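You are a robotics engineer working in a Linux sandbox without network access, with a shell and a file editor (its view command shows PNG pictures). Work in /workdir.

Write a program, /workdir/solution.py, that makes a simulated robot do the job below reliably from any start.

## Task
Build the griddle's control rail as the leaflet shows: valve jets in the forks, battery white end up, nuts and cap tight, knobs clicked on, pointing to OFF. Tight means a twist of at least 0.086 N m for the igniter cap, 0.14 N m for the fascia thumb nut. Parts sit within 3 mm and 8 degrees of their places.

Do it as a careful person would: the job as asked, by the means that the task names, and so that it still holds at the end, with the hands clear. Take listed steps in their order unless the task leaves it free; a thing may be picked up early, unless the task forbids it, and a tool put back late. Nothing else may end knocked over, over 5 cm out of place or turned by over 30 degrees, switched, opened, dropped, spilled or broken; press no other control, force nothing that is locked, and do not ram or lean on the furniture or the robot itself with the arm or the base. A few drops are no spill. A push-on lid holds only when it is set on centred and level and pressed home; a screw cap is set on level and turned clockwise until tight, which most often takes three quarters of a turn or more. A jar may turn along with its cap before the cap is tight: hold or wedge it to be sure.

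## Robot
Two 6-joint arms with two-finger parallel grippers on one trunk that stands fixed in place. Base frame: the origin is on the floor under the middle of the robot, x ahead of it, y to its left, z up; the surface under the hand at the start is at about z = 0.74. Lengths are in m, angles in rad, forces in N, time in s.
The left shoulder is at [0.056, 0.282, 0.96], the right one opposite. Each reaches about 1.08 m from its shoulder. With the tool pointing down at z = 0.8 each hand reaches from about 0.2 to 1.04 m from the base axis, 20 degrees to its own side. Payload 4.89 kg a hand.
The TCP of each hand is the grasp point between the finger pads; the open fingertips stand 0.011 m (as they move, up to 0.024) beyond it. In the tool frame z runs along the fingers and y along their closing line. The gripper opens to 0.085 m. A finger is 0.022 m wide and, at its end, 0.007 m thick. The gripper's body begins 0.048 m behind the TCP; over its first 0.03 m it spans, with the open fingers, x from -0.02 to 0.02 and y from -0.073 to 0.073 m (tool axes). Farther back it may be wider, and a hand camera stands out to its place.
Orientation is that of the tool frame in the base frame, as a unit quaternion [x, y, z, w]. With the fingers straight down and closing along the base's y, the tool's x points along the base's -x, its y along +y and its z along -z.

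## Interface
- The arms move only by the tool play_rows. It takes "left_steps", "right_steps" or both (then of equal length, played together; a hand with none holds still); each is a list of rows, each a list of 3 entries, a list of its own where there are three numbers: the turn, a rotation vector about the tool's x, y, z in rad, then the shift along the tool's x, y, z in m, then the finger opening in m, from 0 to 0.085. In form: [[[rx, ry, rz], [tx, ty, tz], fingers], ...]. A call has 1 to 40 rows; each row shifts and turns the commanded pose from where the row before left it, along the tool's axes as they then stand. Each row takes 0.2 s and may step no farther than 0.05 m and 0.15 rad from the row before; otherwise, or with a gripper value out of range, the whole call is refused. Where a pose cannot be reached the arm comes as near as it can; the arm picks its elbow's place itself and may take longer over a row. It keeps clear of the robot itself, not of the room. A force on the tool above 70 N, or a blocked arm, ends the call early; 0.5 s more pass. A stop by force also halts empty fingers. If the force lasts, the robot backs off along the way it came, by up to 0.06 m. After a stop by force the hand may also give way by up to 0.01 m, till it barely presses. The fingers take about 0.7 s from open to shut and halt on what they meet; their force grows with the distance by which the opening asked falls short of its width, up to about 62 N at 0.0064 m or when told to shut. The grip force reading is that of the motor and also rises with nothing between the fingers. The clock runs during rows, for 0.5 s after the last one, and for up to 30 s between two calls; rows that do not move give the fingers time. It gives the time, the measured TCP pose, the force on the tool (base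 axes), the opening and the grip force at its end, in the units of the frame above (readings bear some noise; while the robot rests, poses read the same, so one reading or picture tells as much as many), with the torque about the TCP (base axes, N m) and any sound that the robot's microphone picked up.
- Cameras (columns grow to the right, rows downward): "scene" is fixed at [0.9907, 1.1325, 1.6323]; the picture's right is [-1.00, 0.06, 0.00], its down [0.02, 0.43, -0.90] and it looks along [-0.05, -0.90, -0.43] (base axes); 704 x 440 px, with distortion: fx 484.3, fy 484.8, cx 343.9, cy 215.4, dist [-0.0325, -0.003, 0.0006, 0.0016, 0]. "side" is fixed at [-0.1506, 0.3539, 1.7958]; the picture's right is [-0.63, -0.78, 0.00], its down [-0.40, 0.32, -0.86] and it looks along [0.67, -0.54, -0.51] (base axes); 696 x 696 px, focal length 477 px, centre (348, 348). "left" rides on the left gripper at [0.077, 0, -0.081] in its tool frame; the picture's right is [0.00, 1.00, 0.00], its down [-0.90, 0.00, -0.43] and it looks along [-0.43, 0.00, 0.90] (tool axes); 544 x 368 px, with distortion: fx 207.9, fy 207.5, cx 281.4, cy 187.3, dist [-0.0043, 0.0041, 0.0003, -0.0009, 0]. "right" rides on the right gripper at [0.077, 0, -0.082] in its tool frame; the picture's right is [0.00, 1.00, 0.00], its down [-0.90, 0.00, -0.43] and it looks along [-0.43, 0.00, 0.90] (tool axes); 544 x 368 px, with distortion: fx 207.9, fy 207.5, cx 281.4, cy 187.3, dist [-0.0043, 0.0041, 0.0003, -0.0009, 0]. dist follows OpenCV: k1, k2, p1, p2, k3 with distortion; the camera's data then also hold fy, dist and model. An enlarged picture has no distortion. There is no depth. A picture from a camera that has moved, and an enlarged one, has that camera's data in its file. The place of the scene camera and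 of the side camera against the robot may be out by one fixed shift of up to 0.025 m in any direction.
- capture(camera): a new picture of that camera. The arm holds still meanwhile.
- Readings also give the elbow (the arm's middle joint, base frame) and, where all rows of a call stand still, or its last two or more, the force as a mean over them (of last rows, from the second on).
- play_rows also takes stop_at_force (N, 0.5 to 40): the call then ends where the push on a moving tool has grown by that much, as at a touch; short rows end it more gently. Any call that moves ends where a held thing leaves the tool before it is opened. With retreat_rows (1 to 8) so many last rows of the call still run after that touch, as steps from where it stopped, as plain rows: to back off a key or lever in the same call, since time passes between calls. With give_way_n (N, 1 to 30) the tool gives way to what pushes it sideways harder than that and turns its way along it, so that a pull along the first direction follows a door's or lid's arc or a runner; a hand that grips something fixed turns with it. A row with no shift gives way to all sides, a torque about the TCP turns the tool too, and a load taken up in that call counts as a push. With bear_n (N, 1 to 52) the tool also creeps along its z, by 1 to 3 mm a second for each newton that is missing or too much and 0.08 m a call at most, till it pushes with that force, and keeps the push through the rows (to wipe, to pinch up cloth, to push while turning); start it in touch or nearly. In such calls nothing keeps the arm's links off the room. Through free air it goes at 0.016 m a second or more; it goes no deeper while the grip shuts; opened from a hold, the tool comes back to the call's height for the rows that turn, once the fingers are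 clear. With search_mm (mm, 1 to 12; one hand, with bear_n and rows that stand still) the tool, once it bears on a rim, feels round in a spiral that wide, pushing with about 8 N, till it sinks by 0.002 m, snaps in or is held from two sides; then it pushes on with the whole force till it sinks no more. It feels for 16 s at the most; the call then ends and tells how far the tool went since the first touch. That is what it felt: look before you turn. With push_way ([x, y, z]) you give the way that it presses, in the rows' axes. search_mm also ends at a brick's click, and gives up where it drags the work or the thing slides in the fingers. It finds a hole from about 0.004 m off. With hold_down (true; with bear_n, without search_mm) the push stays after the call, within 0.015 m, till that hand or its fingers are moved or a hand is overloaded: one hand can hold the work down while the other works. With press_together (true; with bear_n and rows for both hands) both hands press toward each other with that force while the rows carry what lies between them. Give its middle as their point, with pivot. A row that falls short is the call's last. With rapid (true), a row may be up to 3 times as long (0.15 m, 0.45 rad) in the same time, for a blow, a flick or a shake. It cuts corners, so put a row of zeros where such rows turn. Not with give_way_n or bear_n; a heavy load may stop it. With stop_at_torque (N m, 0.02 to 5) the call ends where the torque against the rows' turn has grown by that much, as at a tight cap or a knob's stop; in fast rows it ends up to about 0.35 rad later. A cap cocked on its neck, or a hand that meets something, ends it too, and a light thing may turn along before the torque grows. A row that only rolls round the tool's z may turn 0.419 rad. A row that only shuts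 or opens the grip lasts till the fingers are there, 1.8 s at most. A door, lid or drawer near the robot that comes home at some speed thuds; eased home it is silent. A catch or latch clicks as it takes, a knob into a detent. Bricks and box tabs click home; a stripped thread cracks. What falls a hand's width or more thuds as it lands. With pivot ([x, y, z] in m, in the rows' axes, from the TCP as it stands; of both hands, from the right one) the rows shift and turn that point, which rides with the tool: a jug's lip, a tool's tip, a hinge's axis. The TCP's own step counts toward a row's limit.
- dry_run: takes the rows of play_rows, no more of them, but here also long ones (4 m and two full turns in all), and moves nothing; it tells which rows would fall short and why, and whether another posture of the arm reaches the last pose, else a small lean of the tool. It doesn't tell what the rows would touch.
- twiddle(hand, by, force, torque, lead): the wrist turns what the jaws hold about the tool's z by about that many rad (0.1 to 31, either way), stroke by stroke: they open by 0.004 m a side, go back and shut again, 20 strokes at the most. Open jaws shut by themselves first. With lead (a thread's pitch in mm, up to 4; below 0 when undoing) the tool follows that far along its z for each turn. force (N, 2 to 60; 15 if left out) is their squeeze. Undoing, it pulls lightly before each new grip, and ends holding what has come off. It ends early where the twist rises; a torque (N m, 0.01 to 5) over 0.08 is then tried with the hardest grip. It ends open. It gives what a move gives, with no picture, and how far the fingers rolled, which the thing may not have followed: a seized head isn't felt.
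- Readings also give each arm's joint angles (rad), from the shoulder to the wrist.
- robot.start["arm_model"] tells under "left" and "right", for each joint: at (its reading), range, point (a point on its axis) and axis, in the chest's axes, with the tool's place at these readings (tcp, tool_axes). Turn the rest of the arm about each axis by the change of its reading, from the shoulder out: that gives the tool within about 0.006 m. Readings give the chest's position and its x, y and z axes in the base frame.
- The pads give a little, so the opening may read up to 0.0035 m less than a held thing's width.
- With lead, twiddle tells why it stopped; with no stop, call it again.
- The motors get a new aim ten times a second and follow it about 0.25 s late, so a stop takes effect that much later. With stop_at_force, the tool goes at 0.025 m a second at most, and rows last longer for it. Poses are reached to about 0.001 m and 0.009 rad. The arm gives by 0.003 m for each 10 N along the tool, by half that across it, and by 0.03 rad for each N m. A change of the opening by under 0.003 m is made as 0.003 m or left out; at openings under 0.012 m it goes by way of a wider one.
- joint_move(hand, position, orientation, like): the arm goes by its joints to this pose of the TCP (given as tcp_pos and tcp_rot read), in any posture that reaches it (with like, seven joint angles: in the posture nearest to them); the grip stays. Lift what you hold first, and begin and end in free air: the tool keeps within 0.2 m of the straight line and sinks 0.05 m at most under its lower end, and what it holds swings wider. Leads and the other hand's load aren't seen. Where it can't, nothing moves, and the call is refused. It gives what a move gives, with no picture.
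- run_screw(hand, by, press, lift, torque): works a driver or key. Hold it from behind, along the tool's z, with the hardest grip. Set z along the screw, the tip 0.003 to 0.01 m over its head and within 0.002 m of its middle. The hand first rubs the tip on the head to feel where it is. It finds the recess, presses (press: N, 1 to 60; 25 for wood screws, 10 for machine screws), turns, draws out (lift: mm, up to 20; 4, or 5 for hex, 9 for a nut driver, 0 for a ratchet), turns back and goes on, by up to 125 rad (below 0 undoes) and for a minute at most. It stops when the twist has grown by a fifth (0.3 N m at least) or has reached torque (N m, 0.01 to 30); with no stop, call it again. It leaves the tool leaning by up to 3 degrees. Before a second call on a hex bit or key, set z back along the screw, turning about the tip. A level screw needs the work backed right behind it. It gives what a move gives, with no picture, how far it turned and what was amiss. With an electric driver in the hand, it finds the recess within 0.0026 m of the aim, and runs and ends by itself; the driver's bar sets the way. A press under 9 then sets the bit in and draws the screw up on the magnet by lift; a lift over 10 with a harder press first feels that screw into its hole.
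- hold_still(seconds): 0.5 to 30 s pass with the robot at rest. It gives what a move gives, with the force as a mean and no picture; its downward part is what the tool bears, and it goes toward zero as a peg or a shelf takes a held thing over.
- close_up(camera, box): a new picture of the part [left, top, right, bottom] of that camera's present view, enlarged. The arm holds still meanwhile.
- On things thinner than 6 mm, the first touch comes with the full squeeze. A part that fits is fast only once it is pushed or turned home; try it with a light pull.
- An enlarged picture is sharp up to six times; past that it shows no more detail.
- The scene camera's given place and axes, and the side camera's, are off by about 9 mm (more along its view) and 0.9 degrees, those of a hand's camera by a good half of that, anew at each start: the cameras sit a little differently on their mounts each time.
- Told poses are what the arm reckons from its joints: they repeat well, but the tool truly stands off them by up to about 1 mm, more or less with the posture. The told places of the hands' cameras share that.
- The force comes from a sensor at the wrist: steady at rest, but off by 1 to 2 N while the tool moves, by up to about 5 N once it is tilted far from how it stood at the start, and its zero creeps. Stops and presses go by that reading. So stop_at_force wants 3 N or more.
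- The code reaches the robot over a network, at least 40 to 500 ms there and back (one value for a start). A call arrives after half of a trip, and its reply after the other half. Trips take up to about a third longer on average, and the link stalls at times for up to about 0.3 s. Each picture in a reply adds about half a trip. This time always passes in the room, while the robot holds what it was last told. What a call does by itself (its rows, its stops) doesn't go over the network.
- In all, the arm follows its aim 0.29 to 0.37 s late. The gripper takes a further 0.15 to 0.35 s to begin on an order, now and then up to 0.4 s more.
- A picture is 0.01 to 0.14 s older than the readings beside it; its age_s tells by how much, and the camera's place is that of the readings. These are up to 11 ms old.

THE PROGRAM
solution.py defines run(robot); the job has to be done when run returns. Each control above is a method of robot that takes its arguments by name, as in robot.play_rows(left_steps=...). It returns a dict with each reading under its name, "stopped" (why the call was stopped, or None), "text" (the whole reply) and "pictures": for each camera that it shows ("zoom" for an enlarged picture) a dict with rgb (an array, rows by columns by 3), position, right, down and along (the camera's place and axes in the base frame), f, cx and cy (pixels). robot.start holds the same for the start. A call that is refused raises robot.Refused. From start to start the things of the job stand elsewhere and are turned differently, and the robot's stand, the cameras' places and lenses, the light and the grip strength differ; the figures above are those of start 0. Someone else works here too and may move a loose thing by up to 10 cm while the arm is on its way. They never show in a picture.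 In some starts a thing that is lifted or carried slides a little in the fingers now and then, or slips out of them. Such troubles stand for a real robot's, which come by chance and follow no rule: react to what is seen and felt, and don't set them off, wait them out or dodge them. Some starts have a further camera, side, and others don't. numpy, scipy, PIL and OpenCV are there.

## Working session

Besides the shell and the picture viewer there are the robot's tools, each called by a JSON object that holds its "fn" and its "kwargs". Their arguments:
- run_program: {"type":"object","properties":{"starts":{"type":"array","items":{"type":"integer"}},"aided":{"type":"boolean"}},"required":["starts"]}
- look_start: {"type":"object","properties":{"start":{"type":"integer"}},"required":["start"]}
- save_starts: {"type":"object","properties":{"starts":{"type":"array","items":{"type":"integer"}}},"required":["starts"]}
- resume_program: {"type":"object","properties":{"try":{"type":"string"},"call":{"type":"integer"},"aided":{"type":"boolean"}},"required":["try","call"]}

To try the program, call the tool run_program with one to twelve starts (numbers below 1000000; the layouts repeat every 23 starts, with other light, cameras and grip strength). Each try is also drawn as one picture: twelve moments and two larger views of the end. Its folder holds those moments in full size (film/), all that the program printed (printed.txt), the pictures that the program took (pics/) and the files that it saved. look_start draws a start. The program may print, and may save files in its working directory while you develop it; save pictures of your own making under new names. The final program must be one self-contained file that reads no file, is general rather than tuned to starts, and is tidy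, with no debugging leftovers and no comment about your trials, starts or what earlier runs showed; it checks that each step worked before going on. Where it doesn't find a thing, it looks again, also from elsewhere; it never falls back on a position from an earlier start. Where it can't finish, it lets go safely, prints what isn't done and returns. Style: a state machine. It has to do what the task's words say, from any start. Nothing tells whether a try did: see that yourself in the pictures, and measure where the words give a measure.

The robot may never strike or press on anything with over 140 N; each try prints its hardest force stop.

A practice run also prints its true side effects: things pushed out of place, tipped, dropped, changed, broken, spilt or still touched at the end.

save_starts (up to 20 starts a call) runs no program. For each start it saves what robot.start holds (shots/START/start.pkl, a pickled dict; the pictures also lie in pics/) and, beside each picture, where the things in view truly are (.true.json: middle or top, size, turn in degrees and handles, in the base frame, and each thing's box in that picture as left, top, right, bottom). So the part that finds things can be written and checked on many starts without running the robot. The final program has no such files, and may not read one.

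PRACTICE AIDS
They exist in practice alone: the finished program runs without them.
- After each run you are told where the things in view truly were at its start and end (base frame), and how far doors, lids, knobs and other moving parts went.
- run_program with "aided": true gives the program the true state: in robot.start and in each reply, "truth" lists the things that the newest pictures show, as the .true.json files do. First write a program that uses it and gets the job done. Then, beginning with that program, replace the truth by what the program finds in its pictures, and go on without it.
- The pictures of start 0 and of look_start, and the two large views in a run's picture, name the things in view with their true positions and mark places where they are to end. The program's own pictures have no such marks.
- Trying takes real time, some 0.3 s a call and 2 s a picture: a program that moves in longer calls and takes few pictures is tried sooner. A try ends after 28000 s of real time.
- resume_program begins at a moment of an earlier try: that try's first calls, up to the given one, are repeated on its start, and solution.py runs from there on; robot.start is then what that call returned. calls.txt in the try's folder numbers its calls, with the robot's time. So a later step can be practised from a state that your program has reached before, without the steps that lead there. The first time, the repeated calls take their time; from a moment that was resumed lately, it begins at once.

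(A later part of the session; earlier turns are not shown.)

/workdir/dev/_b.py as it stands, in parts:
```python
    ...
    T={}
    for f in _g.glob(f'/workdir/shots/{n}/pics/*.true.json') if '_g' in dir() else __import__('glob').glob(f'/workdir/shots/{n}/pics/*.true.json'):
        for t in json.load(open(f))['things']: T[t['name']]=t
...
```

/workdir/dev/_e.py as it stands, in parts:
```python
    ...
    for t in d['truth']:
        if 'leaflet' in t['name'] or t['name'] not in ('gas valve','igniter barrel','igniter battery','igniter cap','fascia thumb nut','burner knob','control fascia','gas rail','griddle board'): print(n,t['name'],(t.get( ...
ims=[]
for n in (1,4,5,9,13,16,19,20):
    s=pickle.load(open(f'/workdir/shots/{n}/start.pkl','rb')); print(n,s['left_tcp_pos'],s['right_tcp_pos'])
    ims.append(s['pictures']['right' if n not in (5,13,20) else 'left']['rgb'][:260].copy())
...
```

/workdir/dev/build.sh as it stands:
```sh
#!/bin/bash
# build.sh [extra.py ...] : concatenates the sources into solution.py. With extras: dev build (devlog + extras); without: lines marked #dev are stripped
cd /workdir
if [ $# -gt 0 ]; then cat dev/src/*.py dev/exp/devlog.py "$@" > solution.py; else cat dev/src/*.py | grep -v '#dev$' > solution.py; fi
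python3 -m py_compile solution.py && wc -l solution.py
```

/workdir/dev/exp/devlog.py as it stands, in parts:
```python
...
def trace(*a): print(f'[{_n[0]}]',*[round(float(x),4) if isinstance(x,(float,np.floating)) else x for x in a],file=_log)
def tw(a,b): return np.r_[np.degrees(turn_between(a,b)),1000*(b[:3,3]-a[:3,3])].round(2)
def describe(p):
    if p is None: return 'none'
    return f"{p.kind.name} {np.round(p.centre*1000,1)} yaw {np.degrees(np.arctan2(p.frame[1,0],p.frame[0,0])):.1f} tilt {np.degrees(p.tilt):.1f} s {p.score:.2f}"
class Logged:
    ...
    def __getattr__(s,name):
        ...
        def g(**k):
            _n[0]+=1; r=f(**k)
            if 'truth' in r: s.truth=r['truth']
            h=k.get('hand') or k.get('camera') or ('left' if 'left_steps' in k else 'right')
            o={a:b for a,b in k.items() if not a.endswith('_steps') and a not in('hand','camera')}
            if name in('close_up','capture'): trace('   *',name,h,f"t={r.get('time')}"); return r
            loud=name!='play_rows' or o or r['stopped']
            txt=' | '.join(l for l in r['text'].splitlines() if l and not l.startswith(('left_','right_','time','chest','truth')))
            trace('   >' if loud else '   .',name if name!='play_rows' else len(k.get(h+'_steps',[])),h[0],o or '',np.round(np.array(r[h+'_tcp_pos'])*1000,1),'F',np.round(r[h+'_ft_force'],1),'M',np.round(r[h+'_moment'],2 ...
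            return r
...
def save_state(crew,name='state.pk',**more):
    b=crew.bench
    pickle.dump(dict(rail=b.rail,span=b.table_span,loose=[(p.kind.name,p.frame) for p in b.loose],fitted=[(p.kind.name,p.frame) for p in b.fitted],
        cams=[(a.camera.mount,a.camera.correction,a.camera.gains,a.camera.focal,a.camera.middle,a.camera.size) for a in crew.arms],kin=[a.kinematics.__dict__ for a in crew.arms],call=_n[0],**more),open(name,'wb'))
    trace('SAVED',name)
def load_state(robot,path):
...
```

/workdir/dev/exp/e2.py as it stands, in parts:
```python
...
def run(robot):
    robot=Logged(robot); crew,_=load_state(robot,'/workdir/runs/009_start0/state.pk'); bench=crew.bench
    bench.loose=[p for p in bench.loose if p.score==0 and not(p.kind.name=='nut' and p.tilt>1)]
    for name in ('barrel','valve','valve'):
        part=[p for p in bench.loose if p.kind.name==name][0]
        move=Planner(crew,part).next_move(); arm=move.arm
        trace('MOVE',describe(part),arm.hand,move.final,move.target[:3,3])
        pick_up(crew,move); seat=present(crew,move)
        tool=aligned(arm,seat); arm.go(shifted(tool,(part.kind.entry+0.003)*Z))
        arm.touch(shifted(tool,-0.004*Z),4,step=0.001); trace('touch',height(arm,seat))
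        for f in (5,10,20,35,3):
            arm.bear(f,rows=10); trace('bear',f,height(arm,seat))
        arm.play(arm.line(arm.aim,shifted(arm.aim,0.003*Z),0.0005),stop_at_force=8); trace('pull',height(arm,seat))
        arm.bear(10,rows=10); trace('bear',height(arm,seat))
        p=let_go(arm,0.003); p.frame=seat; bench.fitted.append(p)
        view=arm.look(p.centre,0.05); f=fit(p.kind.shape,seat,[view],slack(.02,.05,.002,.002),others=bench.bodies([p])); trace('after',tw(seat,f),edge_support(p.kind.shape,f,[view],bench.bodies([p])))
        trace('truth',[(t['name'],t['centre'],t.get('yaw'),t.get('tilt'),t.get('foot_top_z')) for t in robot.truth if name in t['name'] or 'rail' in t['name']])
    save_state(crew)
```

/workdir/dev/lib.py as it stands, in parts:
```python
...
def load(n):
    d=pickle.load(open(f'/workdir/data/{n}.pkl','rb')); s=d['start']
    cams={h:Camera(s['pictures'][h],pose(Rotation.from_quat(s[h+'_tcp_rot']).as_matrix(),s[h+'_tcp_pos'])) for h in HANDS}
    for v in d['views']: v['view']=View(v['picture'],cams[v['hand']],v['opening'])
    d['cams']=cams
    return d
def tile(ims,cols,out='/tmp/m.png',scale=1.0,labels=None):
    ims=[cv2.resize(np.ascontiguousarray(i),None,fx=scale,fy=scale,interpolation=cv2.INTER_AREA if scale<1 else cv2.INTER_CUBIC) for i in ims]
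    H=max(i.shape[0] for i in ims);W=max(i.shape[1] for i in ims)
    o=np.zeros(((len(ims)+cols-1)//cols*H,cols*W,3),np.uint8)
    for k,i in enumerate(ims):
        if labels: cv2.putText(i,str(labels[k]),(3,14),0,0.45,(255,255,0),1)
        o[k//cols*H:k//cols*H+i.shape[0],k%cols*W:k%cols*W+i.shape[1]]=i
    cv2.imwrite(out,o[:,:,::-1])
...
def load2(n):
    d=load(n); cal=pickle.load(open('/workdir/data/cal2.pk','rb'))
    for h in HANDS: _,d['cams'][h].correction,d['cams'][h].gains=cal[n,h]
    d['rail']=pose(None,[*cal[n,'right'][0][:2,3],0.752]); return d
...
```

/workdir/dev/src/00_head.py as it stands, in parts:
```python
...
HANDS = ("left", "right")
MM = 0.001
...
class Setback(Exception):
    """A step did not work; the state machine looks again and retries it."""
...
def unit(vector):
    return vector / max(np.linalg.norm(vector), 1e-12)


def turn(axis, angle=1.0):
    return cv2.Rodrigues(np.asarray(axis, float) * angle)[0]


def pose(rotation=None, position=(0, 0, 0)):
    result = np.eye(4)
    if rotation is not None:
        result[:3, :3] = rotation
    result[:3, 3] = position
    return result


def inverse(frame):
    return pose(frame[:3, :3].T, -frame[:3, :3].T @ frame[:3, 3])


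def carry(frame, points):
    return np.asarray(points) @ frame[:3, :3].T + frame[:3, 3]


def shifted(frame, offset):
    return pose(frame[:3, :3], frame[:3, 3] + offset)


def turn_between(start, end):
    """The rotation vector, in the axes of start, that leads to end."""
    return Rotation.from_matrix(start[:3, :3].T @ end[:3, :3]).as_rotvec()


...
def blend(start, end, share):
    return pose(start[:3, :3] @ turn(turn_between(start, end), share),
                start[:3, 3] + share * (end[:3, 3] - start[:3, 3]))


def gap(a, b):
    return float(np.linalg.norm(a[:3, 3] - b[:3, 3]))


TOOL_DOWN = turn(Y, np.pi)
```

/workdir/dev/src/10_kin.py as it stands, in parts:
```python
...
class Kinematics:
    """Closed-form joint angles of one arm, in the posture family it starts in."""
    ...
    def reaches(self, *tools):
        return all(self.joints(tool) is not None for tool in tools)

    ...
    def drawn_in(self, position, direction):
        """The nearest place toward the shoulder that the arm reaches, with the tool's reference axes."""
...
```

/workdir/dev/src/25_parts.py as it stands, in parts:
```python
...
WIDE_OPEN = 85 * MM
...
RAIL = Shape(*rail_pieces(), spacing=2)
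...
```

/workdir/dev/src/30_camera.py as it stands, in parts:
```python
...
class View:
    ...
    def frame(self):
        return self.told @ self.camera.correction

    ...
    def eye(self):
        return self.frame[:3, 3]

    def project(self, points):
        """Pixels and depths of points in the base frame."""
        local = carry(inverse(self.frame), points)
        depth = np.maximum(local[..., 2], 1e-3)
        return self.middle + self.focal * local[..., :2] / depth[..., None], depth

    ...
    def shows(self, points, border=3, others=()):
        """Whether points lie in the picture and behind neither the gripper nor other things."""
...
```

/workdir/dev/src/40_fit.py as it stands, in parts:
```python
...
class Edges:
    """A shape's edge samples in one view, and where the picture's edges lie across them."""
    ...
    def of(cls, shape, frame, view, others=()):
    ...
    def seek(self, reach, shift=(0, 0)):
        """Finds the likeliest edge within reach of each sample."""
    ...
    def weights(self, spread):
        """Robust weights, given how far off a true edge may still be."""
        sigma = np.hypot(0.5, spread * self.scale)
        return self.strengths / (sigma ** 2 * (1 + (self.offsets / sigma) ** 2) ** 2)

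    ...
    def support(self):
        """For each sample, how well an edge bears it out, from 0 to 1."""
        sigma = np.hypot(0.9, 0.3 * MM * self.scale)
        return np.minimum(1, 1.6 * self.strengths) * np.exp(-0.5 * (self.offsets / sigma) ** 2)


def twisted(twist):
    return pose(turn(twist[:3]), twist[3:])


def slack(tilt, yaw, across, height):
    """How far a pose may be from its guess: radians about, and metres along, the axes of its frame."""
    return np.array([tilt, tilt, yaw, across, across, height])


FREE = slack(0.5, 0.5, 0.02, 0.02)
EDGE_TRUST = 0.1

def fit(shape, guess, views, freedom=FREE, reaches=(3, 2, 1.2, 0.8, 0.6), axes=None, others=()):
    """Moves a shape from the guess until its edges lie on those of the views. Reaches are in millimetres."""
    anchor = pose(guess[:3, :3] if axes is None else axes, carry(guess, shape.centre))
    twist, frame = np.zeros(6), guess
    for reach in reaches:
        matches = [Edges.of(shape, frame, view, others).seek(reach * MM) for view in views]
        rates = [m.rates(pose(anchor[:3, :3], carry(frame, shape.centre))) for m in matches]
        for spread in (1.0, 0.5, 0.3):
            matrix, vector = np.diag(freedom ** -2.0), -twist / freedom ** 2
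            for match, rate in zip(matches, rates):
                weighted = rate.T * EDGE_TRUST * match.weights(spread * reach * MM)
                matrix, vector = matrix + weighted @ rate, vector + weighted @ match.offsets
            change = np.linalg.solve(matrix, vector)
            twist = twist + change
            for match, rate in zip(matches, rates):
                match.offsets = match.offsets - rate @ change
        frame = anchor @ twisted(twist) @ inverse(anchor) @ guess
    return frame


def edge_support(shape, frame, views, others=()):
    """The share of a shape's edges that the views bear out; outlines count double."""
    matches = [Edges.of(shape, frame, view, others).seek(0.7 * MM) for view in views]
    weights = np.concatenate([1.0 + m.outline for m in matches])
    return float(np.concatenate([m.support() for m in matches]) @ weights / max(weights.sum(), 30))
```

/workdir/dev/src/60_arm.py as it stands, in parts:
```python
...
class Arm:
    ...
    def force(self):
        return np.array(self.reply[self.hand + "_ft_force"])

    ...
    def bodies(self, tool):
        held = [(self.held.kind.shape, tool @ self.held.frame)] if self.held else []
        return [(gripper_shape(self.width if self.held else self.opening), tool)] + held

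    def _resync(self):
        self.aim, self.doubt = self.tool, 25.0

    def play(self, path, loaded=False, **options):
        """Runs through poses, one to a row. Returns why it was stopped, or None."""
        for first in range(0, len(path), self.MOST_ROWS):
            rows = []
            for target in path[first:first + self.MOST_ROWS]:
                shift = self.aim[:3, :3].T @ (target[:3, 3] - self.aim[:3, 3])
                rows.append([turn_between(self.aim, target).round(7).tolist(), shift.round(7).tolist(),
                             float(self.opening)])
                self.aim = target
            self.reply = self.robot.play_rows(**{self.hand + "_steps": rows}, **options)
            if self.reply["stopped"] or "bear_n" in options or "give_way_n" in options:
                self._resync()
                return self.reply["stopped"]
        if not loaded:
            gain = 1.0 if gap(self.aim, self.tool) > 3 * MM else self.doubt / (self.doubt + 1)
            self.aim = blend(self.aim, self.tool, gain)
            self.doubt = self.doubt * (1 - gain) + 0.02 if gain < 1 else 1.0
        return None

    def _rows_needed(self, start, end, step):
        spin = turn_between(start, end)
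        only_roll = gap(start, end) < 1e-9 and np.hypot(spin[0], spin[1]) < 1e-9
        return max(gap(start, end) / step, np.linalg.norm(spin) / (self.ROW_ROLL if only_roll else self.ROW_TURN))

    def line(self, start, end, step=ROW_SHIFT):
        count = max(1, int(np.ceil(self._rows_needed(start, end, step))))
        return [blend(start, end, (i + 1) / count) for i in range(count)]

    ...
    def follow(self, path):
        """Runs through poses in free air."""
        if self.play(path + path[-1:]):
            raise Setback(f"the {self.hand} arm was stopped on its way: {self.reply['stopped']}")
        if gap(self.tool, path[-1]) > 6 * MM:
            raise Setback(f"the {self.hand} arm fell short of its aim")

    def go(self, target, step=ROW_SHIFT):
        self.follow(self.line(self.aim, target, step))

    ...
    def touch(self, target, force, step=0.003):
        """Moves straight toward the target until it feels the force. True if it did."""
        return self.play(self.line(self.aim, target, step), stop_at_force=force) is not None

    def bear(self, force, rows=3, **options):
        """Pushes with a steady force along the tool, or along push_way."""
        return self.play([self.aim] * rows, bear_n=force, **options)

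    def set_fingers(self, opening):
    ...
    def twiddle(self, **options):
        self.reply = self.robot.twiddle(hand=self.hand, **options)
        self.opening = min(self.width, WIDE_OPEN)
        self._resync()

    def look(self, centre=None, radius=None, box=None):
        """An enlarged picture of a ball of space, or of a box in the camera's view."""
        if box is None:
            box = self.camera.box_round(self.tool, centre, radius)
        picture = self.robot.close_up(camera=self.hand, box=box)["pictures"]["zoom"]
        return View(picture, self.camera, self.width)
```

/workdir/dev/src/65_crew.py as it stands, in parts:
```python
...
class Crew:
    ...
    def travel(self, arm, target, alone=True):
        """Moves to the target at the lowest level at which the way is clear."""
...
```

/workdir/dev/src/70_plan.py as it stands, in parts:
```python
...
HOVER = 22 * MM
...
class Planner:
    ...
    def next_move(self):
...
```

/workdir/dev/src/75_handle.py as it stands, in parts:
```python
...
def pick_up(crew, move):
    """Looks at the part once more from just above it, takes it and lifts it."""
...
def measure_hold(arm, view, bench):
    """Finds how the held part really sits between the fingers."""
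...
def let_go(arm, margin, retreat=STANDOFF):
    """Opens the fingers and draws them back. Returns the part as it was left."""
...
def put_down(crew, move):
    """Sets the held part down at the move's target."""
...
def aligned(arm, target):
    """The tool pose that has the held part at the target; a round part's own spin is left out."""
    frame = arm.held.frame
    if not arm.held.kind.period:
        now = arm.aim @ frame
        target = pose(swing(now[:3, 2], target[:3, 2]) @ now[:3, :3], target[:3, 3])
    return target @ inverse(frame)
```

```bash
cd /workdir/dev; cat lib.py | head -80; ls ../shots | tr '\n' ' '; ls ../shots/0 ../shots/0/pics; python3 - <<'E'
import json,glob
for n in range(23):
    seen={}
    for f in glob.glob(f'/workdir/shots/{n}/**/*.true.json',recursive=True):
        d=json.load(open(f)); 
        if n==0 and not seen: print(str(d)[:900])
        break
E
```

```text
"""dev helpers: loads the sources into this namespace"""
import glob as _g, pickle, time, sys
for _f in sorted(_g.glob('/workdir/dev/src/*.py')):
    exec(compile(open(_f).read(), _f, 'exec'))
np.set_printoptions(precision=4, suppress=True, linewidth=160)
def load(n):
    d=pickle.load(open(f'/workdir/data/{n}.pkl','rb')); s=d['start']
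    cams={h:Camera(s['pictures'][h],pose(Rotation.from_quat(s[h+'_tcp_rot']).as_matrix(),s[h+'_tcp_pos'])) for h in HANDS}
    for v in d['views']: v['view']=View(v['picture'],cams[v['hand']],v['opening'])
    d['cams']=cams
    return d
def tile(ims,cols,out='/tmp/m.png',scale=1.0,labels=None):
    ims=[cv2.resize(np.ascontiguousarray(i),None,fx=scale,fy=scale,interpolation=cv2.INTER_AREA if scale<1 else cv2.INTER_CUBIC) for i in ims]
    H=max(i.shape[0] for i in ims);W=max(i.shape[1] for i in ims)
    o=np.zeros(((len(ims)+cols-1)//cols*H,cols*W,3),np.uint8)
    for k,i in enumerate(ims):
        if labels: cv2.putText(i,str(labels[k]),(3,14),0,0.45,(255,255,0),1)
        o[k//cols*H:k//cols*H+i.shape[0],k%cols*W:k%cols*W+i.shape[1]]=i
    cv2.imwrite(out,o[:,:,::-1])
def overlay(view,items,zoom=1,others=()):
    im=cv2.resize(view.rgb,None,fx=zoom,fy=zoom,interpolation=cv2.INTER_CUBIC) if zoom!=1 else view.rgb.copy()
    for shape,frame in items:
        e=Edges.of(shape,frame,view,others).seek(0.7*MM)
        for p,s in zip((e.pixels+0.5)*zoom-0.5,e.support()):
            cv2.circle(im,tuple(np.round(p*16).astype(int)),16,(0,255,0) if s>0.5 else (255,0,255),-1,cv2.LINE_AA,4)
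    return im
def load_cal(n):
    d=load(n); q,cal=pickle.load(open('/workdir/data/cal.pk','rb'))
    for h in HANDS: d['cams'][h].correction=cal[n,h]
    return d
def hulls(view,shape,frame,im=None):
    im=view.rgb.copy() if im is None else im
    for s in shape.solids:
        p,z=view.project(carry(frame,s.corners))
        if z.min()>0.005: cv2.polylines(im,[cv2.convexHull(np.round(p).astype(np.int32))],True,(0,255,0),1)
    return im
def load2(n):
    d=load(n); cal=pickle.load(open('/workdir/data/cal2.pk','rb'))
    for h in HANDS: _,d['cams'][h].correction,d['cams'][h].gains=cal[n,h]
    d['rail']=pose(None,[*cal[n,'right'][0][:2,3],0.752]); return d
def tw(a,b): return np.r_[np.degrees(turn_between(a,b)),1000*(b[:3,3]-a[:3,3])].round(2)
def trace(*a): pass
def describe(p): return p and f"{p.kind.name} {np.round(p.centre*1000,1)} yaw {np.degrees(np.arctan2(p.frame[1,0],p.frame[0,0])):.1f} tilt {np.degrees(p.tilt):.1f} s {p.score:.2f}"
0 1 10 11 12 13 14 15 16 17 18 19 2 20 21 22 23 24 25 26 27 28 29 3 4 5 6 7 8 9 ../shots/0:
pics
start.pkl

../shots/0/pics:
000_left.json
000_left.png
000_left.true.json
000_right.json
000_right.png
000_right.true.json
000_scene.json
000_scene.png
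000_scene.true.json
000_side.json
000_side.png
000_side.true.json
{'time_s': 0.0, 'things': [{'name': 'gas valve', 'centre': [0.934, 0.297, 0.783], 'size': [0.022, 0.052, 0.062], 'yaw': -42.0, 'tilt': 0, 'foot_top_z': [0.752, 0.813], 'box': [98, 490, 120, 508]}, {'name': 'gas valve', 'centre': [0.751, 0.214, 0.783], 'size': [0.022, 0.052, 0.062], 'yaw': 58.0, 'tilt': 0, 'foot_top_z': [0.752, 0.813]}, {'name': 'gas valve', 'centre': [0.658, 0.285, 0.783], 'size': [0.022, 0.052, 0.062], 'yaw': 84.0, 'tilt': 0, 'foot_top_z': [0.752, 0.813]}, {'name': 'gas valve', 'centre': [0.839, 0.268, 0.783], 'size': [0.022, 0.052, 0.062], 'yaw': 95.0, 'tilt': 0, 'foot_top_z': [0.752, 0.813], 'box': [122, 503, 137, 526]}, {'name': 'igniter barrel', 'centre': [0.699, 0.148, 0.778], 'size': [0.027, 0.027, 0.053], 'yaw': -30.0, 'tilt': 0, 'foot_top_z': [0.752, 0.805]}, {'name': 'igniter battery', 'centre': [0.636, 0.017, 0.765], 'size': [0.014, 0.014, 0.05], 'yaw': -115.0
```

View /workdir/runs/010_start0/present_144.png

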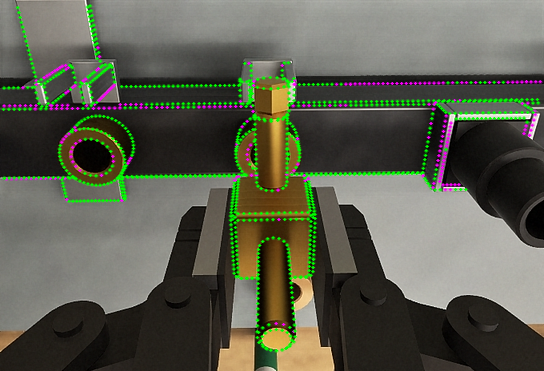

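```bash
cd /workdir/dev; cat > _j.py <<'E'
exec(open('lib.py').read())
import json,glob
def truth(n):
    best=[]
    for f in glob.glob(f'/workdir/shots/{n}/pics/*.true.json'):
        t=json.load(open(f))['things']
        if len(t)>len(best): best=t
    return best
if __name__=='__main__':
  for n in range(23):
    T=truth(n); s=pickle.load(open(f'/workdir/shots/{n}/start.pkl','rb')); K={h:Kinematics(s,h) for h in HANDS}
    f=[t for t in T if 'fascia' in t['name'] and 'nut' not in t['name']][0]; r=[t for t in T if t['name']=='gas rail'][0]
    F=pose(turn(Z,np.radians(f['yaw']+90)),np.array(f['centre'])-0.0054*Z); R=pose(None,(r['centre'][0],r['centre'][1]-0.013,0.752+0.066))
    out=[]
    for h in HANDS:
        def ok(frame,y,lean): return any(K[h].reaches(frame@pose(turn(X,lean)@turn(Z,a)@TOOL_DOWN,(0,y,0.024)),shifted(frame@pose(turn(X,lean)@turn(Z,a)@TOOL_DOWN,(0,y,0.024)),0.04*Z)) for a in(np.pi/2,-np.pi/2))
        Fn=F if F[0,0]>0 else F@pose(turn(Z,np.pi))
        ys=[y for y in np.arange(-0.2,0.201,0.01) if ok(Fn,y,0)]; yr=[y for y in np.arange(-0.2,0.201,0.01) if ok(R,y,0)]
        out.append(f"{h[0]} pick {(round(min(ys),2),round(max(ys),2)) if ys else None} seat {(round(min(yr),2),round(max(yr),2)) if yr else None}".replace('np.float64',''))
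    print(n,'rail',np.round(R[:2,3],3),'fascia',f['centre'],'yaw',f['yaw']+90,'tilt',f['tilt'],out)
E
python3 _j.py
```

```text
0 rail [ 0.795 -0.065] fascia [0.925, -0.065, 0.757] yaw 0.0 tilt 0 ['l pick ((0.19), (0.2)) seat ((-0.04), (0.2))', 'r pick ((-0.2), (-0.06)) seat ((-0.2), (0.17))']
1 rail [ 0.845 -0.015] fascia [0.975, -0.015, 0.757] yaw 0.0 tilt 0 ['l pick None seat ((-0.01), (0.2))', 'r pick None seat ((-0.2), (0.04))']Traceback (most recent call last):
  File "/workdir/dev/_j.py", line 12, in <module>
    f=[t for t in T if 'fascia' in t['name'] and 'nut' not in t['name']][0]; r=[t for t in T if t['name']=='gas rail'][0]
                                                                               ~~~~~~~~~~~~~~~~~~~~~~~~~~~~~~~~~~~~~~~^^^
IndexError: list index out of range
```

```bash
cd /workdir/dev; python3 - <<'E'
import re
s=open('_j.py').read()
s=s.replace("""        if len(t)>len(best): best=t
""","""        best+=[a for a in t if not any(a['name']==b['name'] and a['centre']==b['centre'] for b in best)]
""").replace("r=[t for t in T if t['name']=='gas rail'][0]","r=[t for t in T if t['name']=='gas rail']\n    if not r: print(n,'no rail',f); continue\n    r=r[0]").replace("[0]; r=[t","[0]\n    r=[t")
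open('_j.py','w').write(s)
E
python3 _j.py
```

```text
0 rail [ 0.795 -0.065] fascia [0.925, -0.065, 0.757] yaw 0.0 tilt 0 ['l pick ((0.19), (0.2)) seat ((-0.04), (0.2))', 'r pick ((-0.2), (-0.06)) seat ((-0.2), (0.17))']
1 rail [ 0.845 -0.015] fascia [0.975, -0.015, 0.757] yaw 0.0 tilt 0 ['l pick None seat ((-0.01), (0.2))', 'r pick None seat ((-0.2), (0.04))']
2 no rail {'name': 'control fascia', 'centre': [0.925, -0.115, 0.757], 'size': [0.43, 0.058, 0.011], 'yaw': -90.0, 'tilt': 0, 'foot_top_z': [0.752, 0.763], 'box': [334, 456, 371, 580]}
3 rail [ 0.795 -0.015] fascia [0.925, -0.015, 0.757] yaw 0.0 tilt 0 ['l pick ((0.14), (0.2)) seat ((-0.09), (0.2))', 'r pick ((-0.2), (-0.11)) seat ((-0.2), (0.12))']
4 no rail {'name': 'control fascia', 'centre': [0.961, -0.076, 0.752], 'size': [0.43, 0.058, 0.011], 'yaw': 92.0, 'tilt': 12, 'foot_top_z': [0.74, 0.764], 'box': [149, 395, 246, 426]}
5 rail [0.795 0.035] fascia [0.902, 0.073, 0.757] yaw 182.0 tilt 0 ['l pick ((-0.01), (0.2)) seat ((-0.14), (0.2))', 'r pick ((-0.2), (-0.15)) seat ((-0.2), (0.07))']
6 no rail {'name': 'control fascia', 'centre': [0.96, -0.139, 0.752], 'size': [0.43, 0.058, 0.011], 'yaw': 90.0, 'tilt': 12, 'foot_top_z': [0.74, 0.763], 'box': [116, 442, 264, 532]}
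7 rail [ 0.795 -0.115] fascia [0.925, -0.115, 0.757] yaw 0.0 tilt 0 ['l pick None seat ((0.01), (0.2))', 'r pick ((-0.2), (-0.01)) seat ((-0.2), (0.2))']
8 rail [ 0.795 -0.165] fascia [0.925, -0.165, 0.757] yaw 0.0 tilt 0 ['l pick None seat ((0.06), (0.2))', 'r pick ((-0.2), (0.04)) seat ((-0.2), (0.2))']
9 no rail {'name': 'control fascia', 'centre': [0.975, -0.115, 0.757], 'size': [0.43, 0.058, 0.011], 'yaw': -90.0, 'tilt': 0, 'foot_top_z': [0.752, 0.763], 'box': [177, 425, 264, 573]}
10 rail [ 0.795 -0.165] fascia [0.925, -0.165, 0.757] yaw 0.0 tilt 0 ['l pick None seat ((0.06), (0.2))', 'r pick ((-0.2), (0.04)) seat ((-0.2), (0.2))']
11 no rail {'name': 'control fascia', 'centre': [0.947, -0.022, 0.757], 'size': [0.43, 0.058, 0.011], 'yaw': 95.0, 'tilt': 0, 'foot_top_z': [0.752, 0.763], 'box': [388, 416, 472, 483]}
12 rail [0.795 0.035] fascia [0.925, 0.035, 0.757] yaw 0.0 tilt 0 ['l pick ((0.09), (0.2)) seat ((-0.14), (0.2))', 'r pick ((-0.2), (-0.16)) seat ((-0.2), (0.07))']
13 no rail {'name': 'control fascia', 'centre': [0.992, 0.031, 0.757], 'size': [0.43, 0.058, 0.011], 'yaw': 93.0, 'tilt': 0, 'foot_top_z': [0.752, 0.763], 'box': [313, 470, 340, 594]}
14 rail [0.795 0.035] fascia [0.929, 0.013, 0.757] yaw 174.0 tilt 0 ['l pick ((0.18), (0.2)) seat ((-0.14), (0.2))', 'r pick ((-0.2), (-0.11)) seat ((-0.2), (0.07))']
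15 no rail {'name': 'control fascia', 'centre': [0.975, -0.065, 0.757], 'size': [0.43, 0.058, 0.011], 'yaw': -90.0, 'tilt': 0, 'foot_top_z': [0.752, 0.763], 'box': [280, 430, 314, 535]}
16 rail [ 0.795 -0.065] fascia [0.923, -0.187, 0.757] yaw -8.0 tilt 0 ['l pick None seat ((-0.04), (0.2))', 'r pick ((-0.2), (0.05)) seat ((-0.2), (0.17))']
17 rail [ 0.795 -0.115] fascia [0.925, -0.115, 0.757] yaw 0.0 tilt 0 ['l pick None seat ((0.01), (0.2))', 'r pick ((-0.2), (-0.01)) seat ((-0.2), (0.2))']
18 rail [ 0.845 -0.115] fascia [0.975, -0.115, 0.757] yaw 0.0 tilt 0 ['l pick None seat ((0.09), (0.2))', 'r pick None seat ((-0.2), (0.14))']
19 rail [ 0.845 -0.165] fascia [1.011, -0.244, 0.752] yaw 0.0 tilt 12 ['l pick None seat ((0.14), (0.2))', 'r pick None seat ((-0.2), (0.19))']
20 no rail {'name': 'control fascia', 'centre': [0.972, 0.011, 0.757], 'size': [0.43, 0.058, 0.011], 'yaw': 95.0, 'tilt': 0, 'foot_top_z': [0.752, 0.763], 'box': [309, 453, 332, 570]}
21 rail [ 0.845 -0.115] fascia [0.975, -0.115, 0.757] yaw 0.0 tilt 0 ['l pick None seat ((0.09), (0.2))', 'r pick None seat ((-0.2), (0.14))']
22 rail [ 0.845 -0.015] fascia [0.975, -0.015, 0.757] yaw 0.0 tilt 0 ['l pick None seat ((-0.01), (0.2))', 'r pick None seat ((-0.2), (0.04))']
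```

```bash
cd /workdir/dev; cat > _k.py <<'E'
exec(open('lib.py').read())
ims=[];labs=[]
for n in (0,19,11,17):
    d=load2(n)
    T=None
    exec(open('_j.py').read().split("if __name__")[0].split("\n",1)[1])
    f=[t for t in truth(n) if t['name']=='control fascia'][0]
    F=pose(turn(Z,np.radians(f['yaw']+90)),np.array(f['centre']))
    c=[]
    for v in d['views']:
        for e in (-1,1):
            p=carry(F,(0,0.215*e,0)); px,z=v['view'].project(p[None])
            sight=unit(v['view'].eye-p)
            if v['view'].shows(p[None],border=25)[0] and (sight@F[:3,1])*e>0.15: c.append((v['view'].focal/z[0]*(sight@F[:3,1])*e,v,px[0],v['view'].focal/z[0]))
    for s,v,px,k in sorted(c,key=lambda a:-a[0])[:2]:
        h=int(0.045*k); im=cv2.getRectSubPix(v['view'].rgb,(2*h,2*h),tuple(map(float,px))); ims.append(cv2.resize(im,(300,300),interpolation=cv2.INTER_CUBIC)); labs.append(f'{n} {s:.0f}')
tile(ims,4,labels=labs)
E
python3 _k.py
```

```text
(no output)
```

View /tmp/m.png

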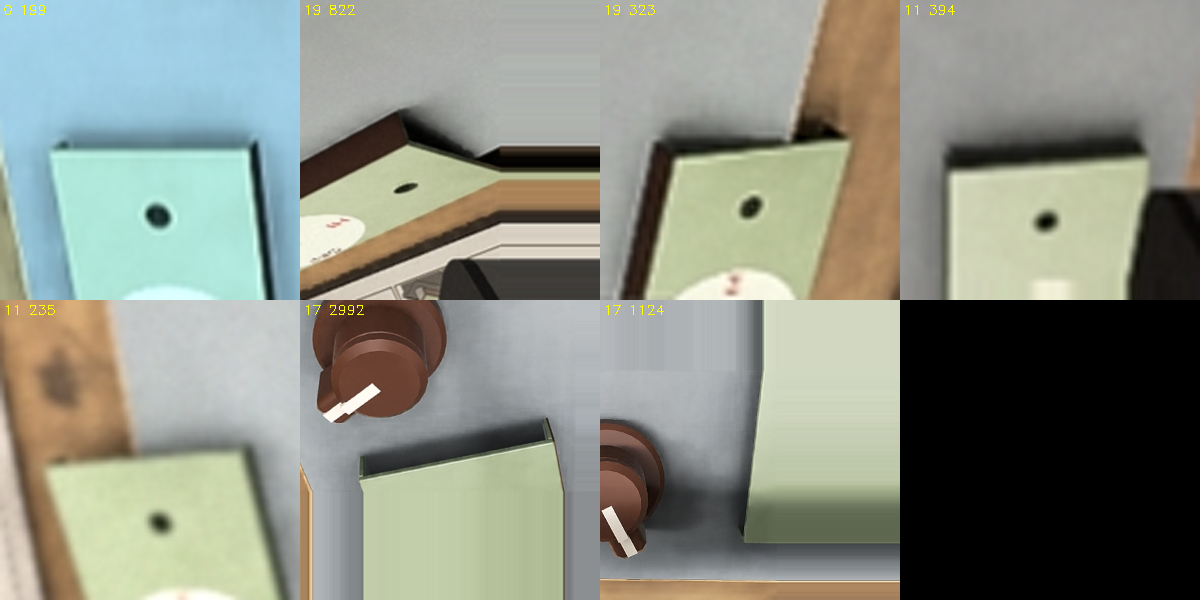

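```bash
cd /workdir/dev; cat > _l.py <<'E'
exec(open('lib.py').read())
exec(open('_j.py').read().split("if __name__")[0].split("\n",1)[1])
ims=[];labs=[]
for n in range(23):
    T=truth(n)+(truth(n+23) if n+23<30 else [])
    b=[t for t in T if 'board' in t['name']]; r=[t for t in T if t['name']=='gas rail']
    rail=(r[0]['centre'][0],r[0]['centre'][1]-0.013) if r else (b[0]['centre'][0]-0.015,b[0]['centre'][1]) if b else None
    im=np.full((170,400,3),255,np.uint8); P=lambda x,y:(int(200-y*300),int(165-(x-0.55)*300))
    def rect(c,s,yaw,col):
        q=np.array([[1,1,0],[1,-1,0],[-1,-1,0],[-1,1,0]])*np.array([s[0],s[1],0])/2@turn(Z,np.radians(yaw)).T+[c[0],c[1],0]
        cv2.polylines(im,[np.array([P(*a[:2]) for a in q])],True,col,1)
    if rail: rect((rail[0]+.015,rail[1]),(.33,.84),0,(180,180,180)); rect(rail,(.032,.42),0,(0,0,0))
    for s in (1,-1): cv2.circle(im,P(0.06,0.42*s),int(.915*300),(150,200,255),1)
    cnt={}
    for t in T:
        k=t['name']; cnt[k]=cnt.get(k,0)+1
        if k=='control fascia': rect(t['centre'],t['size'],t['yaw'],(0,160,0))
        for w,c in (('knob',(150,70,30)),('nut',(0,0,255)),('battery',(0,200,0)),('cap',(255,0,0)),('valve',(220,200,120)),('barrel',(160,160,160))):
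            if w in k: cv2.circle(im,P(*t['centre'][:2]),5 if w=='knob' else 3,c,-1)
    cv2.putText(im,f'{n} {rail and np.round(rail,3)}',(3,14),0,0.45,(0,0,0),1); ims.append(im)
tile(ims,4)
E
python3 _l.py
```

```text
(no output)
```

View /tmp/m.png

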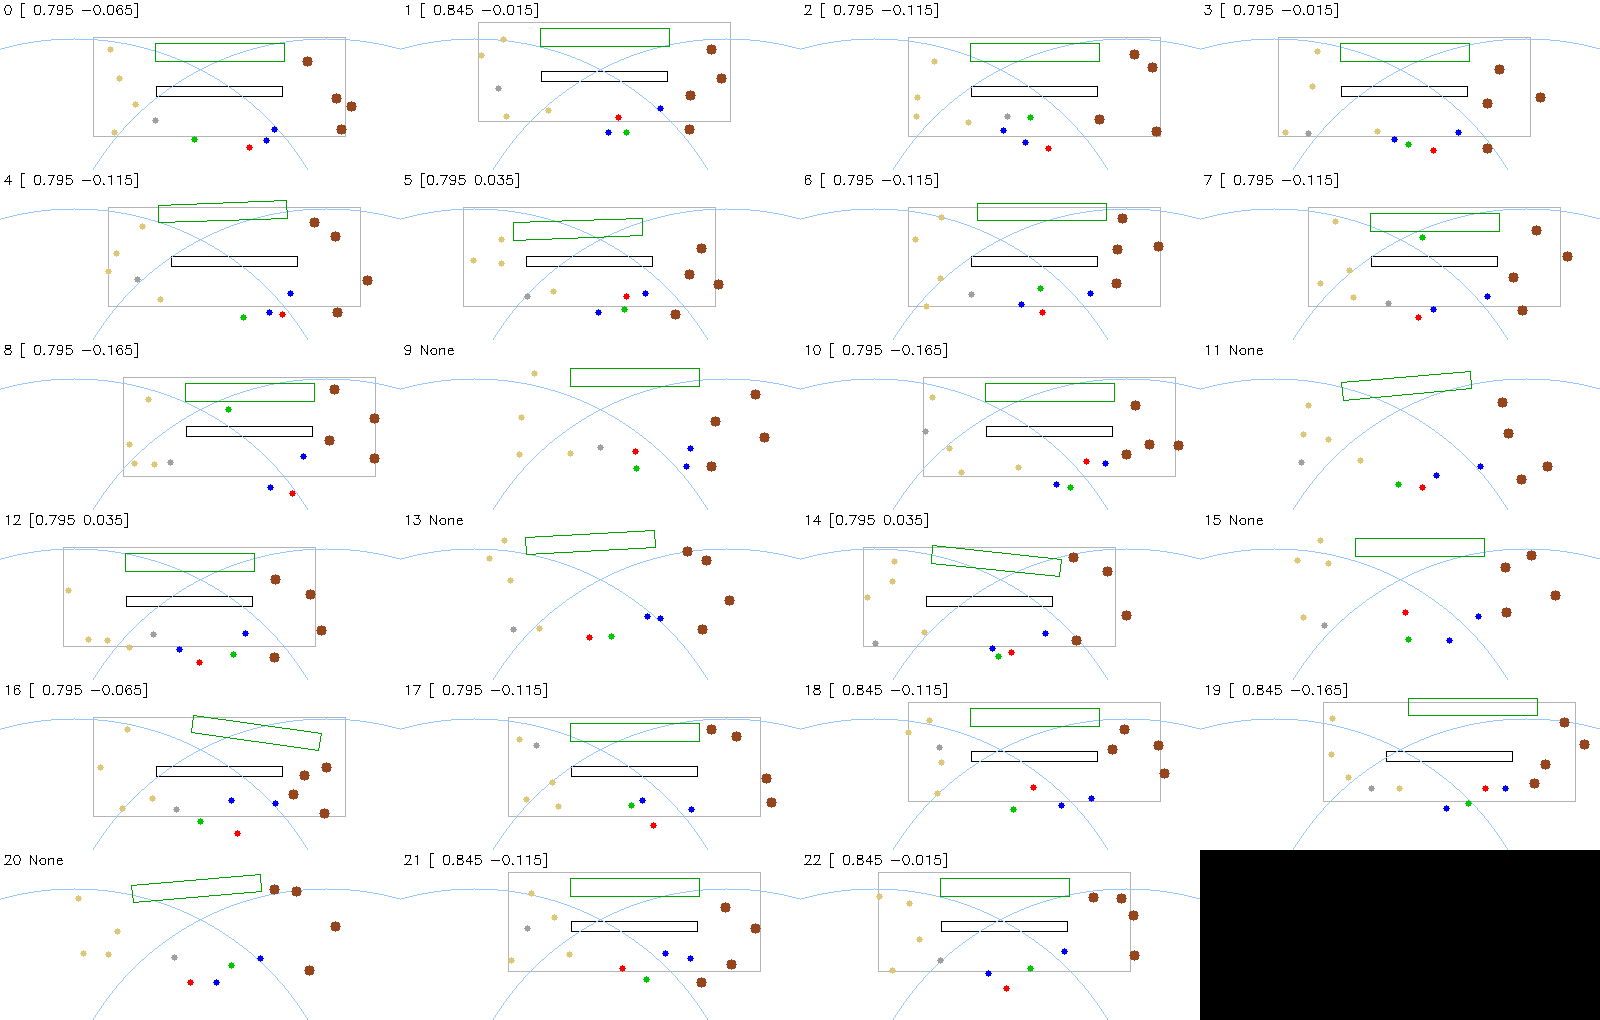

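```bash
cd /workdir/dev
python3 - <<'E'
import re
def sub(path,a,b):
    s=open(path).read(); assert s.count(a)==1,(path,a[:60],s.count(a)); open(path,'w').write(s.replace(a,b))
s=open('src/40_fit.py').read()
i=s.index('def fit(shape, guess'); j=s.index('def edge_support')
s=s[:i]+'''def displacement(bodies, anchor, views, freedom, reaches, others=()):
    """The one motion, about an anchor, that brings the edges of shapes at their poses onto those of the views.

    Reaches are in millimetres.
    """
    twist, motion = np.zeros(6), np.eye(4)
    for reach in reaches:
        moved = [(shape, motion @ frame) for shape, frame in bodies]
        matches = [Edges.of(*body, view, [*others, *moved[:index], *moved[index + 1:]]).seek(reach * MM)
                   for index, body in enumerate(moved) for view in views]
        rates = [match.rates(shifted(anchor, anchor[:3, :3] @ twist[3:])) for match in matches]
        for spread in (1.0, 0.5, 0.3):
            matrix, vector = np.diag(freedom ** -2.0), -twist / freedom ** 2
            for match, rate in zip(matches, rates):
                weighted = rate.T * EDGE_TRUST * match.weights(spread * reach * MM)
                matrix, vector = matrix + weighted @ rate, vector + weighted @ match.offsets
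            change = np.linalg.solve(matrix, vector)
            twist = twist + change
            for match, rate in zip(matches, rates):
                match.offsets = match.offsets - rate @ change
        motion = anchor @ twisted(twist) @ inverse(anchor)
    return motion


def fit(shape, guess, views, freedom=FREE, reaches=(3, 2, 1.2, 0.8, 0.6), axes=None, others=()):
    """Moves a shape from the guess until its edges lie on those of the views."""
    anchor = pose(guess[:3, :3] if axes is None else axes, carry(guess, shape.centre))
    return displacement([(shape, guess)], anchor, views, freedom, reaches, others) @ guess


'''+s[j:]
open('src/40_fit.py','w').write(s)

s=open('src/60_arm.py').read()
i=s.index('    def play(self, path'); j=s.index('    def _rows_needed')
s=s[:i]+'''    def rows(self, path):
        """The rows that lead through poses, which are then taken as commanded."""
        rows = []
        for target in path:
            shift = self.aim[:3, :3].T @ (target[:3, 3] - self.aim[:3, 3])
            rows.append([turn_between(self.aim, target).round(7).tolist(), shift.round(7).tolist(), float(self.opening)])
            self.aim = target
        return {self.hand + "_steps": rows}

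    def resync(self, reply):
        """After a call that moved the commanded pose by itself, goes on from the measured one."""
        self.reply = reply
        self.aim, self.doubt = self.tool, 25.0

    def play(self, path, loaded=False, **options):
        """Runs through poses, one to a row. Returns why it was stopped, or None."""
        for first in range(0, len(path), self.MOST_ROWS):
            self.reply = self.robot.play_rows(**self.rows(path[first:first + self.MOST_ROWS]), **options)
            if self.reply["stopped"] or "bear_n" in options or "give_way_n" in options:
                self.resync(self.reply)
                return self.reply["stopped"]
        if not loaded:
            gain = 1.0 if gap(self.aim, self.tool) > 3 * MM else self.doubt / (self.doubt + 1)
            self.aim = blend(self.aim, self.tool, gain)
            self.doubt = self.doubt * (1 - gain) + 0.02 if gain < 1 else 1.0
        return None

'''+s[j:]
s=s.replace('''    def _resync(self):
        self.aim, self.doubt = self.tool, 25.0

''','')
s=s.replace('''        if self.play(path + path[-1:]):
            raise Setback(f"the {self.hand} arm was stopped on its way: {self.reply['stopped']}")
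        if gap(self.tool, path[-1]) > 6 * MM:
            raise Setback(f"the {self.hand} arm fell short of its aim")
''','''        target = path[-1]
        for _ in range(2):
            if self.play(path + [target]):
                raise Setback(f"the {self.hand} arm was stopped on its way: {self.reply['stopped']}")
            if gap(self.tool, target) < 3 * MM:
                return
            path = self.line(self.aim, target)
        raise Setback(f"the {self.hand} arm fell short of its aim")
''')
s=s.replace('''        """Pushes with a steady force along the tool, or along push_way."""
        return self.play([self.aim] * rows, bear_n=force, **options)
''','''        """Pushes straight down with a steady force."""
        return self.play([self.aim] * rows, bear_n=force, push_way=(-self.aim[2, :3]).round(5).tolist(), **options)
''')
s=s.replace('''        self.reply = self.robot.twiddle(hand=self.hand, **options)
        self.opening = min(self.width, WIDE_OPEN)
        self._resync()
''','''        self.resync(self.robot.twiddle(hand=self.hand, **options))
        self.opening = min(self.width, WIDE_OPEN)
''')
open('src/60_arm.py','w').write(s)
E
cat > src/80_assemble.py <<'E'

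# --------------------------------------------------------------------------
# Putting parts in their places
# --------------------------------------------------------------------------

def counterpart(bench, seat):
    """The body that a part meets at its seat: the highest one fitted there, or else the rail."""
    below = [part for part in bench.fitted if part.kind.name in ("valve", "barrel")
             and np.linalg.norm((part.frame - seat)[:2, 3]) < 0.01]
    return below[0].body if below else (RAIL, bench.rail)


def present(crew, move):
    """Holds the part beside and above its seat, measures both in one picture, and returns the seat."""
    arm, bench, kind, seat = move.arm, crew.bench, move.part.kind, move.target
    tool = seat @ inverse(arm.held.frame)
    long = kind.name == "fascia"
    aside = -0.09 * seat[:3, 0] if long else -0.03 * tool[:3, 0]
    hover = shifted(tool, (kind.entry + HOVER) * Z + aside)
    hover[:3, 3] = arm.kinematics.drawn_in(hover[:3, 3], hover[:3, 2])[0]
    crew.travel(arm, hover)
    view = arm.look((carry(arm.tool, arm.held.centre) + seat[:3, 3] + kind.entry * Z) / 2, 0.13 if long else 0.055)
    measure_hold(arm, view, bench)
    held = kind.shape, view.tool @ arm.held.frame
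    built = [(RAIL, bench.rail)] + [part.body for part in bench.fitted]
    motion = displacement(built, pose(None, seat[:3, 3]), [view], slack(1e-4, 0.01 if long else 1e-4, 0.003, 0.001),
                          (3, 2, 1.3, 0.8, 0.6), [held])
    shape, frame = counterpart(bench, seat)
    trace("seat", tw(seat, motion @ seat))  #dev
    if not long:
        others = [held] + [(other, motion @ place) for other, place in built if place is not frame]
        motion = displacement([(shape, motion @ frame)], pose(None, seat[:3, 3]), [view],
                              slack(1e-4, 1e-4, 0.001, 1e-5), (1.3, 0.8, 0.6), others) @ motion
    trace("seat", tw(seat, motion @ seat))  #dev
    snap("present", view, [(s, motion @ f) for s, f in built] + [held])  #dev
    return motion @ seat


def height_over(arm, seat):
    return float(((arm.tool @ arm.held.frame)[:3, 3] - seat[:3, 3]) @ Z)


def lower(arm, seat, depth, force=4):
    """Brings the held part over its seat and down until it touches, or to that height above the seat."""
    tool = aligned(arm, seat)
    arm.go(shifted(tool, max(arm.aim[2, 3] - tool[2, 3], 0) * Z))
    arm.go(shifted(tool, (arm.held.kind.entry + 0.004) * Z))
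    arm.follow([shifted(tool, (arm.held.kind.entry + 0.003) * Z)])
    return arm.touch(shifted(tool, depth * Z), force, step=0.002)
E
cat >> exp/devlog.py <<'E'
def snap(name,view,items):
    im=view.rgb.copy()
    for k,(shape,frame) in enumerate(items):
        e=Edges.of(shape,frame,view,items[:k]+items[k+1:]).seek(0.7*MM)
        for p,s in zip(e.pixels,e.support()): cv2.circle(im,tuple(np.round(p*16).astype(int)),14,(0,255,0) if s>0.5 else (255,0,255),-1,cv2.LINE_AA,4)
    cv2.imwrite(f'{name}_{_n[0]}.jpg',im[...,::-1])
def truth_of(robot,*names):
    trace('truth',[(t['name'],t['centre'],t.get('yaw'),t.get('tilt'),t.get('foot_top_z')) for t in robot.truth or [] if any(n in t['name'] for n in names)])
E
sed -i "s/if l and not l.startswith(('left_','right_','time','chest','truth')))/if l and not l.startswith(('left_','right_','time','chest','truth','left joints allow','right joints allow')))/; s/txt\[:330\]/txt[:500]/" exp/devlog.py
cat > exp/e3.py <<'E'
def hh(arm,seat): return round(1000*height_over(arm,seat),2), (1000*((arm.tool@arm.held.frame)[:2,3]-seat[:2,3])).round(2)
def run(robot):
    robot=Logged(robot); crew,_=load_state(robot,'/workdir/runs/009_start0/state.pk'); bench=crew.bench
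    bench.loose=[p for p in bench.loose if p.score==0 and not(p.kind.name=='nut' and p.tilt>1)]
    for name,off in (('barrel',(0.002,0.001)),('valve',(0,0)),('valve',(0,0)),('valve',(0.002,0)),('valve',(-0.001,0.0025))):
        part=[p for p in bench.loose if p.kind.name==name][0]
        move=Planner(crew,part).next_move(); arm=move.arm
        trace('MOVE',describe(part),arm.hand,move.final,move.target[:3,3])
        while not move.final:
            pick_up(crew,move); put_down(crew,move); part=bench.loose[-1]; move=Planner(crew,part).next_move(); arm=move.arm
            trace('MOVE',describe(part),arm.hand,move.final,move.target[:3,3])
        pick_up(crew,move); seat=present(crew,move)
        lower(arm,shifted(seat,[*off,0]),-0.003); trace('touch',hh(arm,seat))
        if height_over(arm,seat)>0.0025:
            arm.bear(15,search_mm=4); trace('search',hh(arm,seat))
        arm.bear(25,rows=5); trace('bear',hh(arm,seat))
        arm.bear(2,rows=5); trace('bear',hh(arm,seat))
        p=let_go(arm,0.003); p.frame=move.target; bench.fitted.append(p)
        view=arm.look(p.centre,0.05); f=fit(p.kind.shape,seat,[view],slack(.02,.05,.002,.002),others=bench.bodies([p])); trace('after',tw(seat,f),edge_support(p.kind.shape,f,[view],bench.bodies([p])))
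    truth_of(robot,'valve','barrel','rail')
    save_state(crew)
E
./build.sh dev/exp/e3.py
```

```text
1975 solution.py
```

{"fn": "resume_program", "kwargs": {"try": "runs/009_start0", "call": 112, "aided": true}}

```text
start 0: the program crashed; ended at 394 s after 110 calls; force stops 0; side effects: none; picture: runs/011_start0/film.png
truly, at the start (base frame, m): gas valve middle [0.934, 0.297, 0.783], turned -42.0 degrees; gas valve middle [0.751, 0.214, 0.783], turned 58.0 degrees; gas valve middle [0.658, 0.285, 0.783], turned 84.0 degrees; gas valve middle [0.839, 0.268, 0.783], turned 95.0 degrees; igniter barrel middle [0.699, 0.148, 0.778], turned -30.0 degrees; igniter battery middle [0.636, 0.017, 0.765], turned -115.0 degrees; control fascia middle [0.925, -0.065, 0.757], turned -90.0 degrees; burner knob middle [0.744, -0.505, 0.753], turned 88.0 degrees; burner knob middle [0.67, -0.471, 0.765], turned 120.0 degrees; burner knob middle [0.894, -0.357, 0.765], turned -160.0 degrees; burner knob middle [0.772, -0.454, 0.765], turned -91.0 degrees; igniter cap middle [0.608, -0.164, 0.754], turned -98.0 degrees; fascia thumb nut middle [0.631, -0.22, 0.747], turned 64.0 degrees; fascia thumb nut middle [0.67, -0.247, 0.759], turned -84.0 degrees; gas rail middle [0.795, -0.052, 0.798], turned -90.0 degrees
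truly, at the end (base frame, m): gas valve middle [0.81, -0.21, 0.823], turned -90.0 degrees; gas valve middle [0.73, -0.052, 0.778], turned -90.0 degrees; gas valve middle [0.81, 0.08, 0.823], turned -91.0 degrees; gas valve middle [0.81, 0.015, 0.823], turned -90.0 degrees; igniter barrel middle [0.795, -0.065, 0.818], turned -90.0 degrees; igniter battery middle [0.636, 0.017, 0.765], turned -115.0 degrees; control fascia middle [0.925, -0.065, 0.757], turned -90.0 degrees; burner knob middle [0.744, -0.505, 0.753], turned 88.0 degrees; burner knob middle [0.671, -0.471, 0.765], turned 120.0 degrees; burner knob middle [0.894, -0.357, 0.765], turned -160.0 degrees; burner knob middle [0.772, -0.454, 0.765], turned -91.0 degrees; igniter cap middle [0.608, -0.164, 0.754], turned -98.0 degrees; fascia thumb nut middle [0.631, -0.22, 0.747], turned 64.0 degrees; fascia thumb nut middle [0.67, -0.247, 0.759], turned -84.0 degrees; gas rail middle [0.795, -0.052, 0.798], turned -90.0 degrees; griddle board middle [0.81, -0.065, 0.753], turned -90.0 degrees
Traceback (most recent call last):
  File "solution.py", line 1966, in run
    pick_up(crew,move); seat=present(crew,move)
    ~~~~~~~^^^^^^^^^^^
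  File "solution.py", line 1781, in pick_up
    raise Setback(f"the {part.kind.name} is not where it was")
<run_path>.Setback: the valve is not where it was
```

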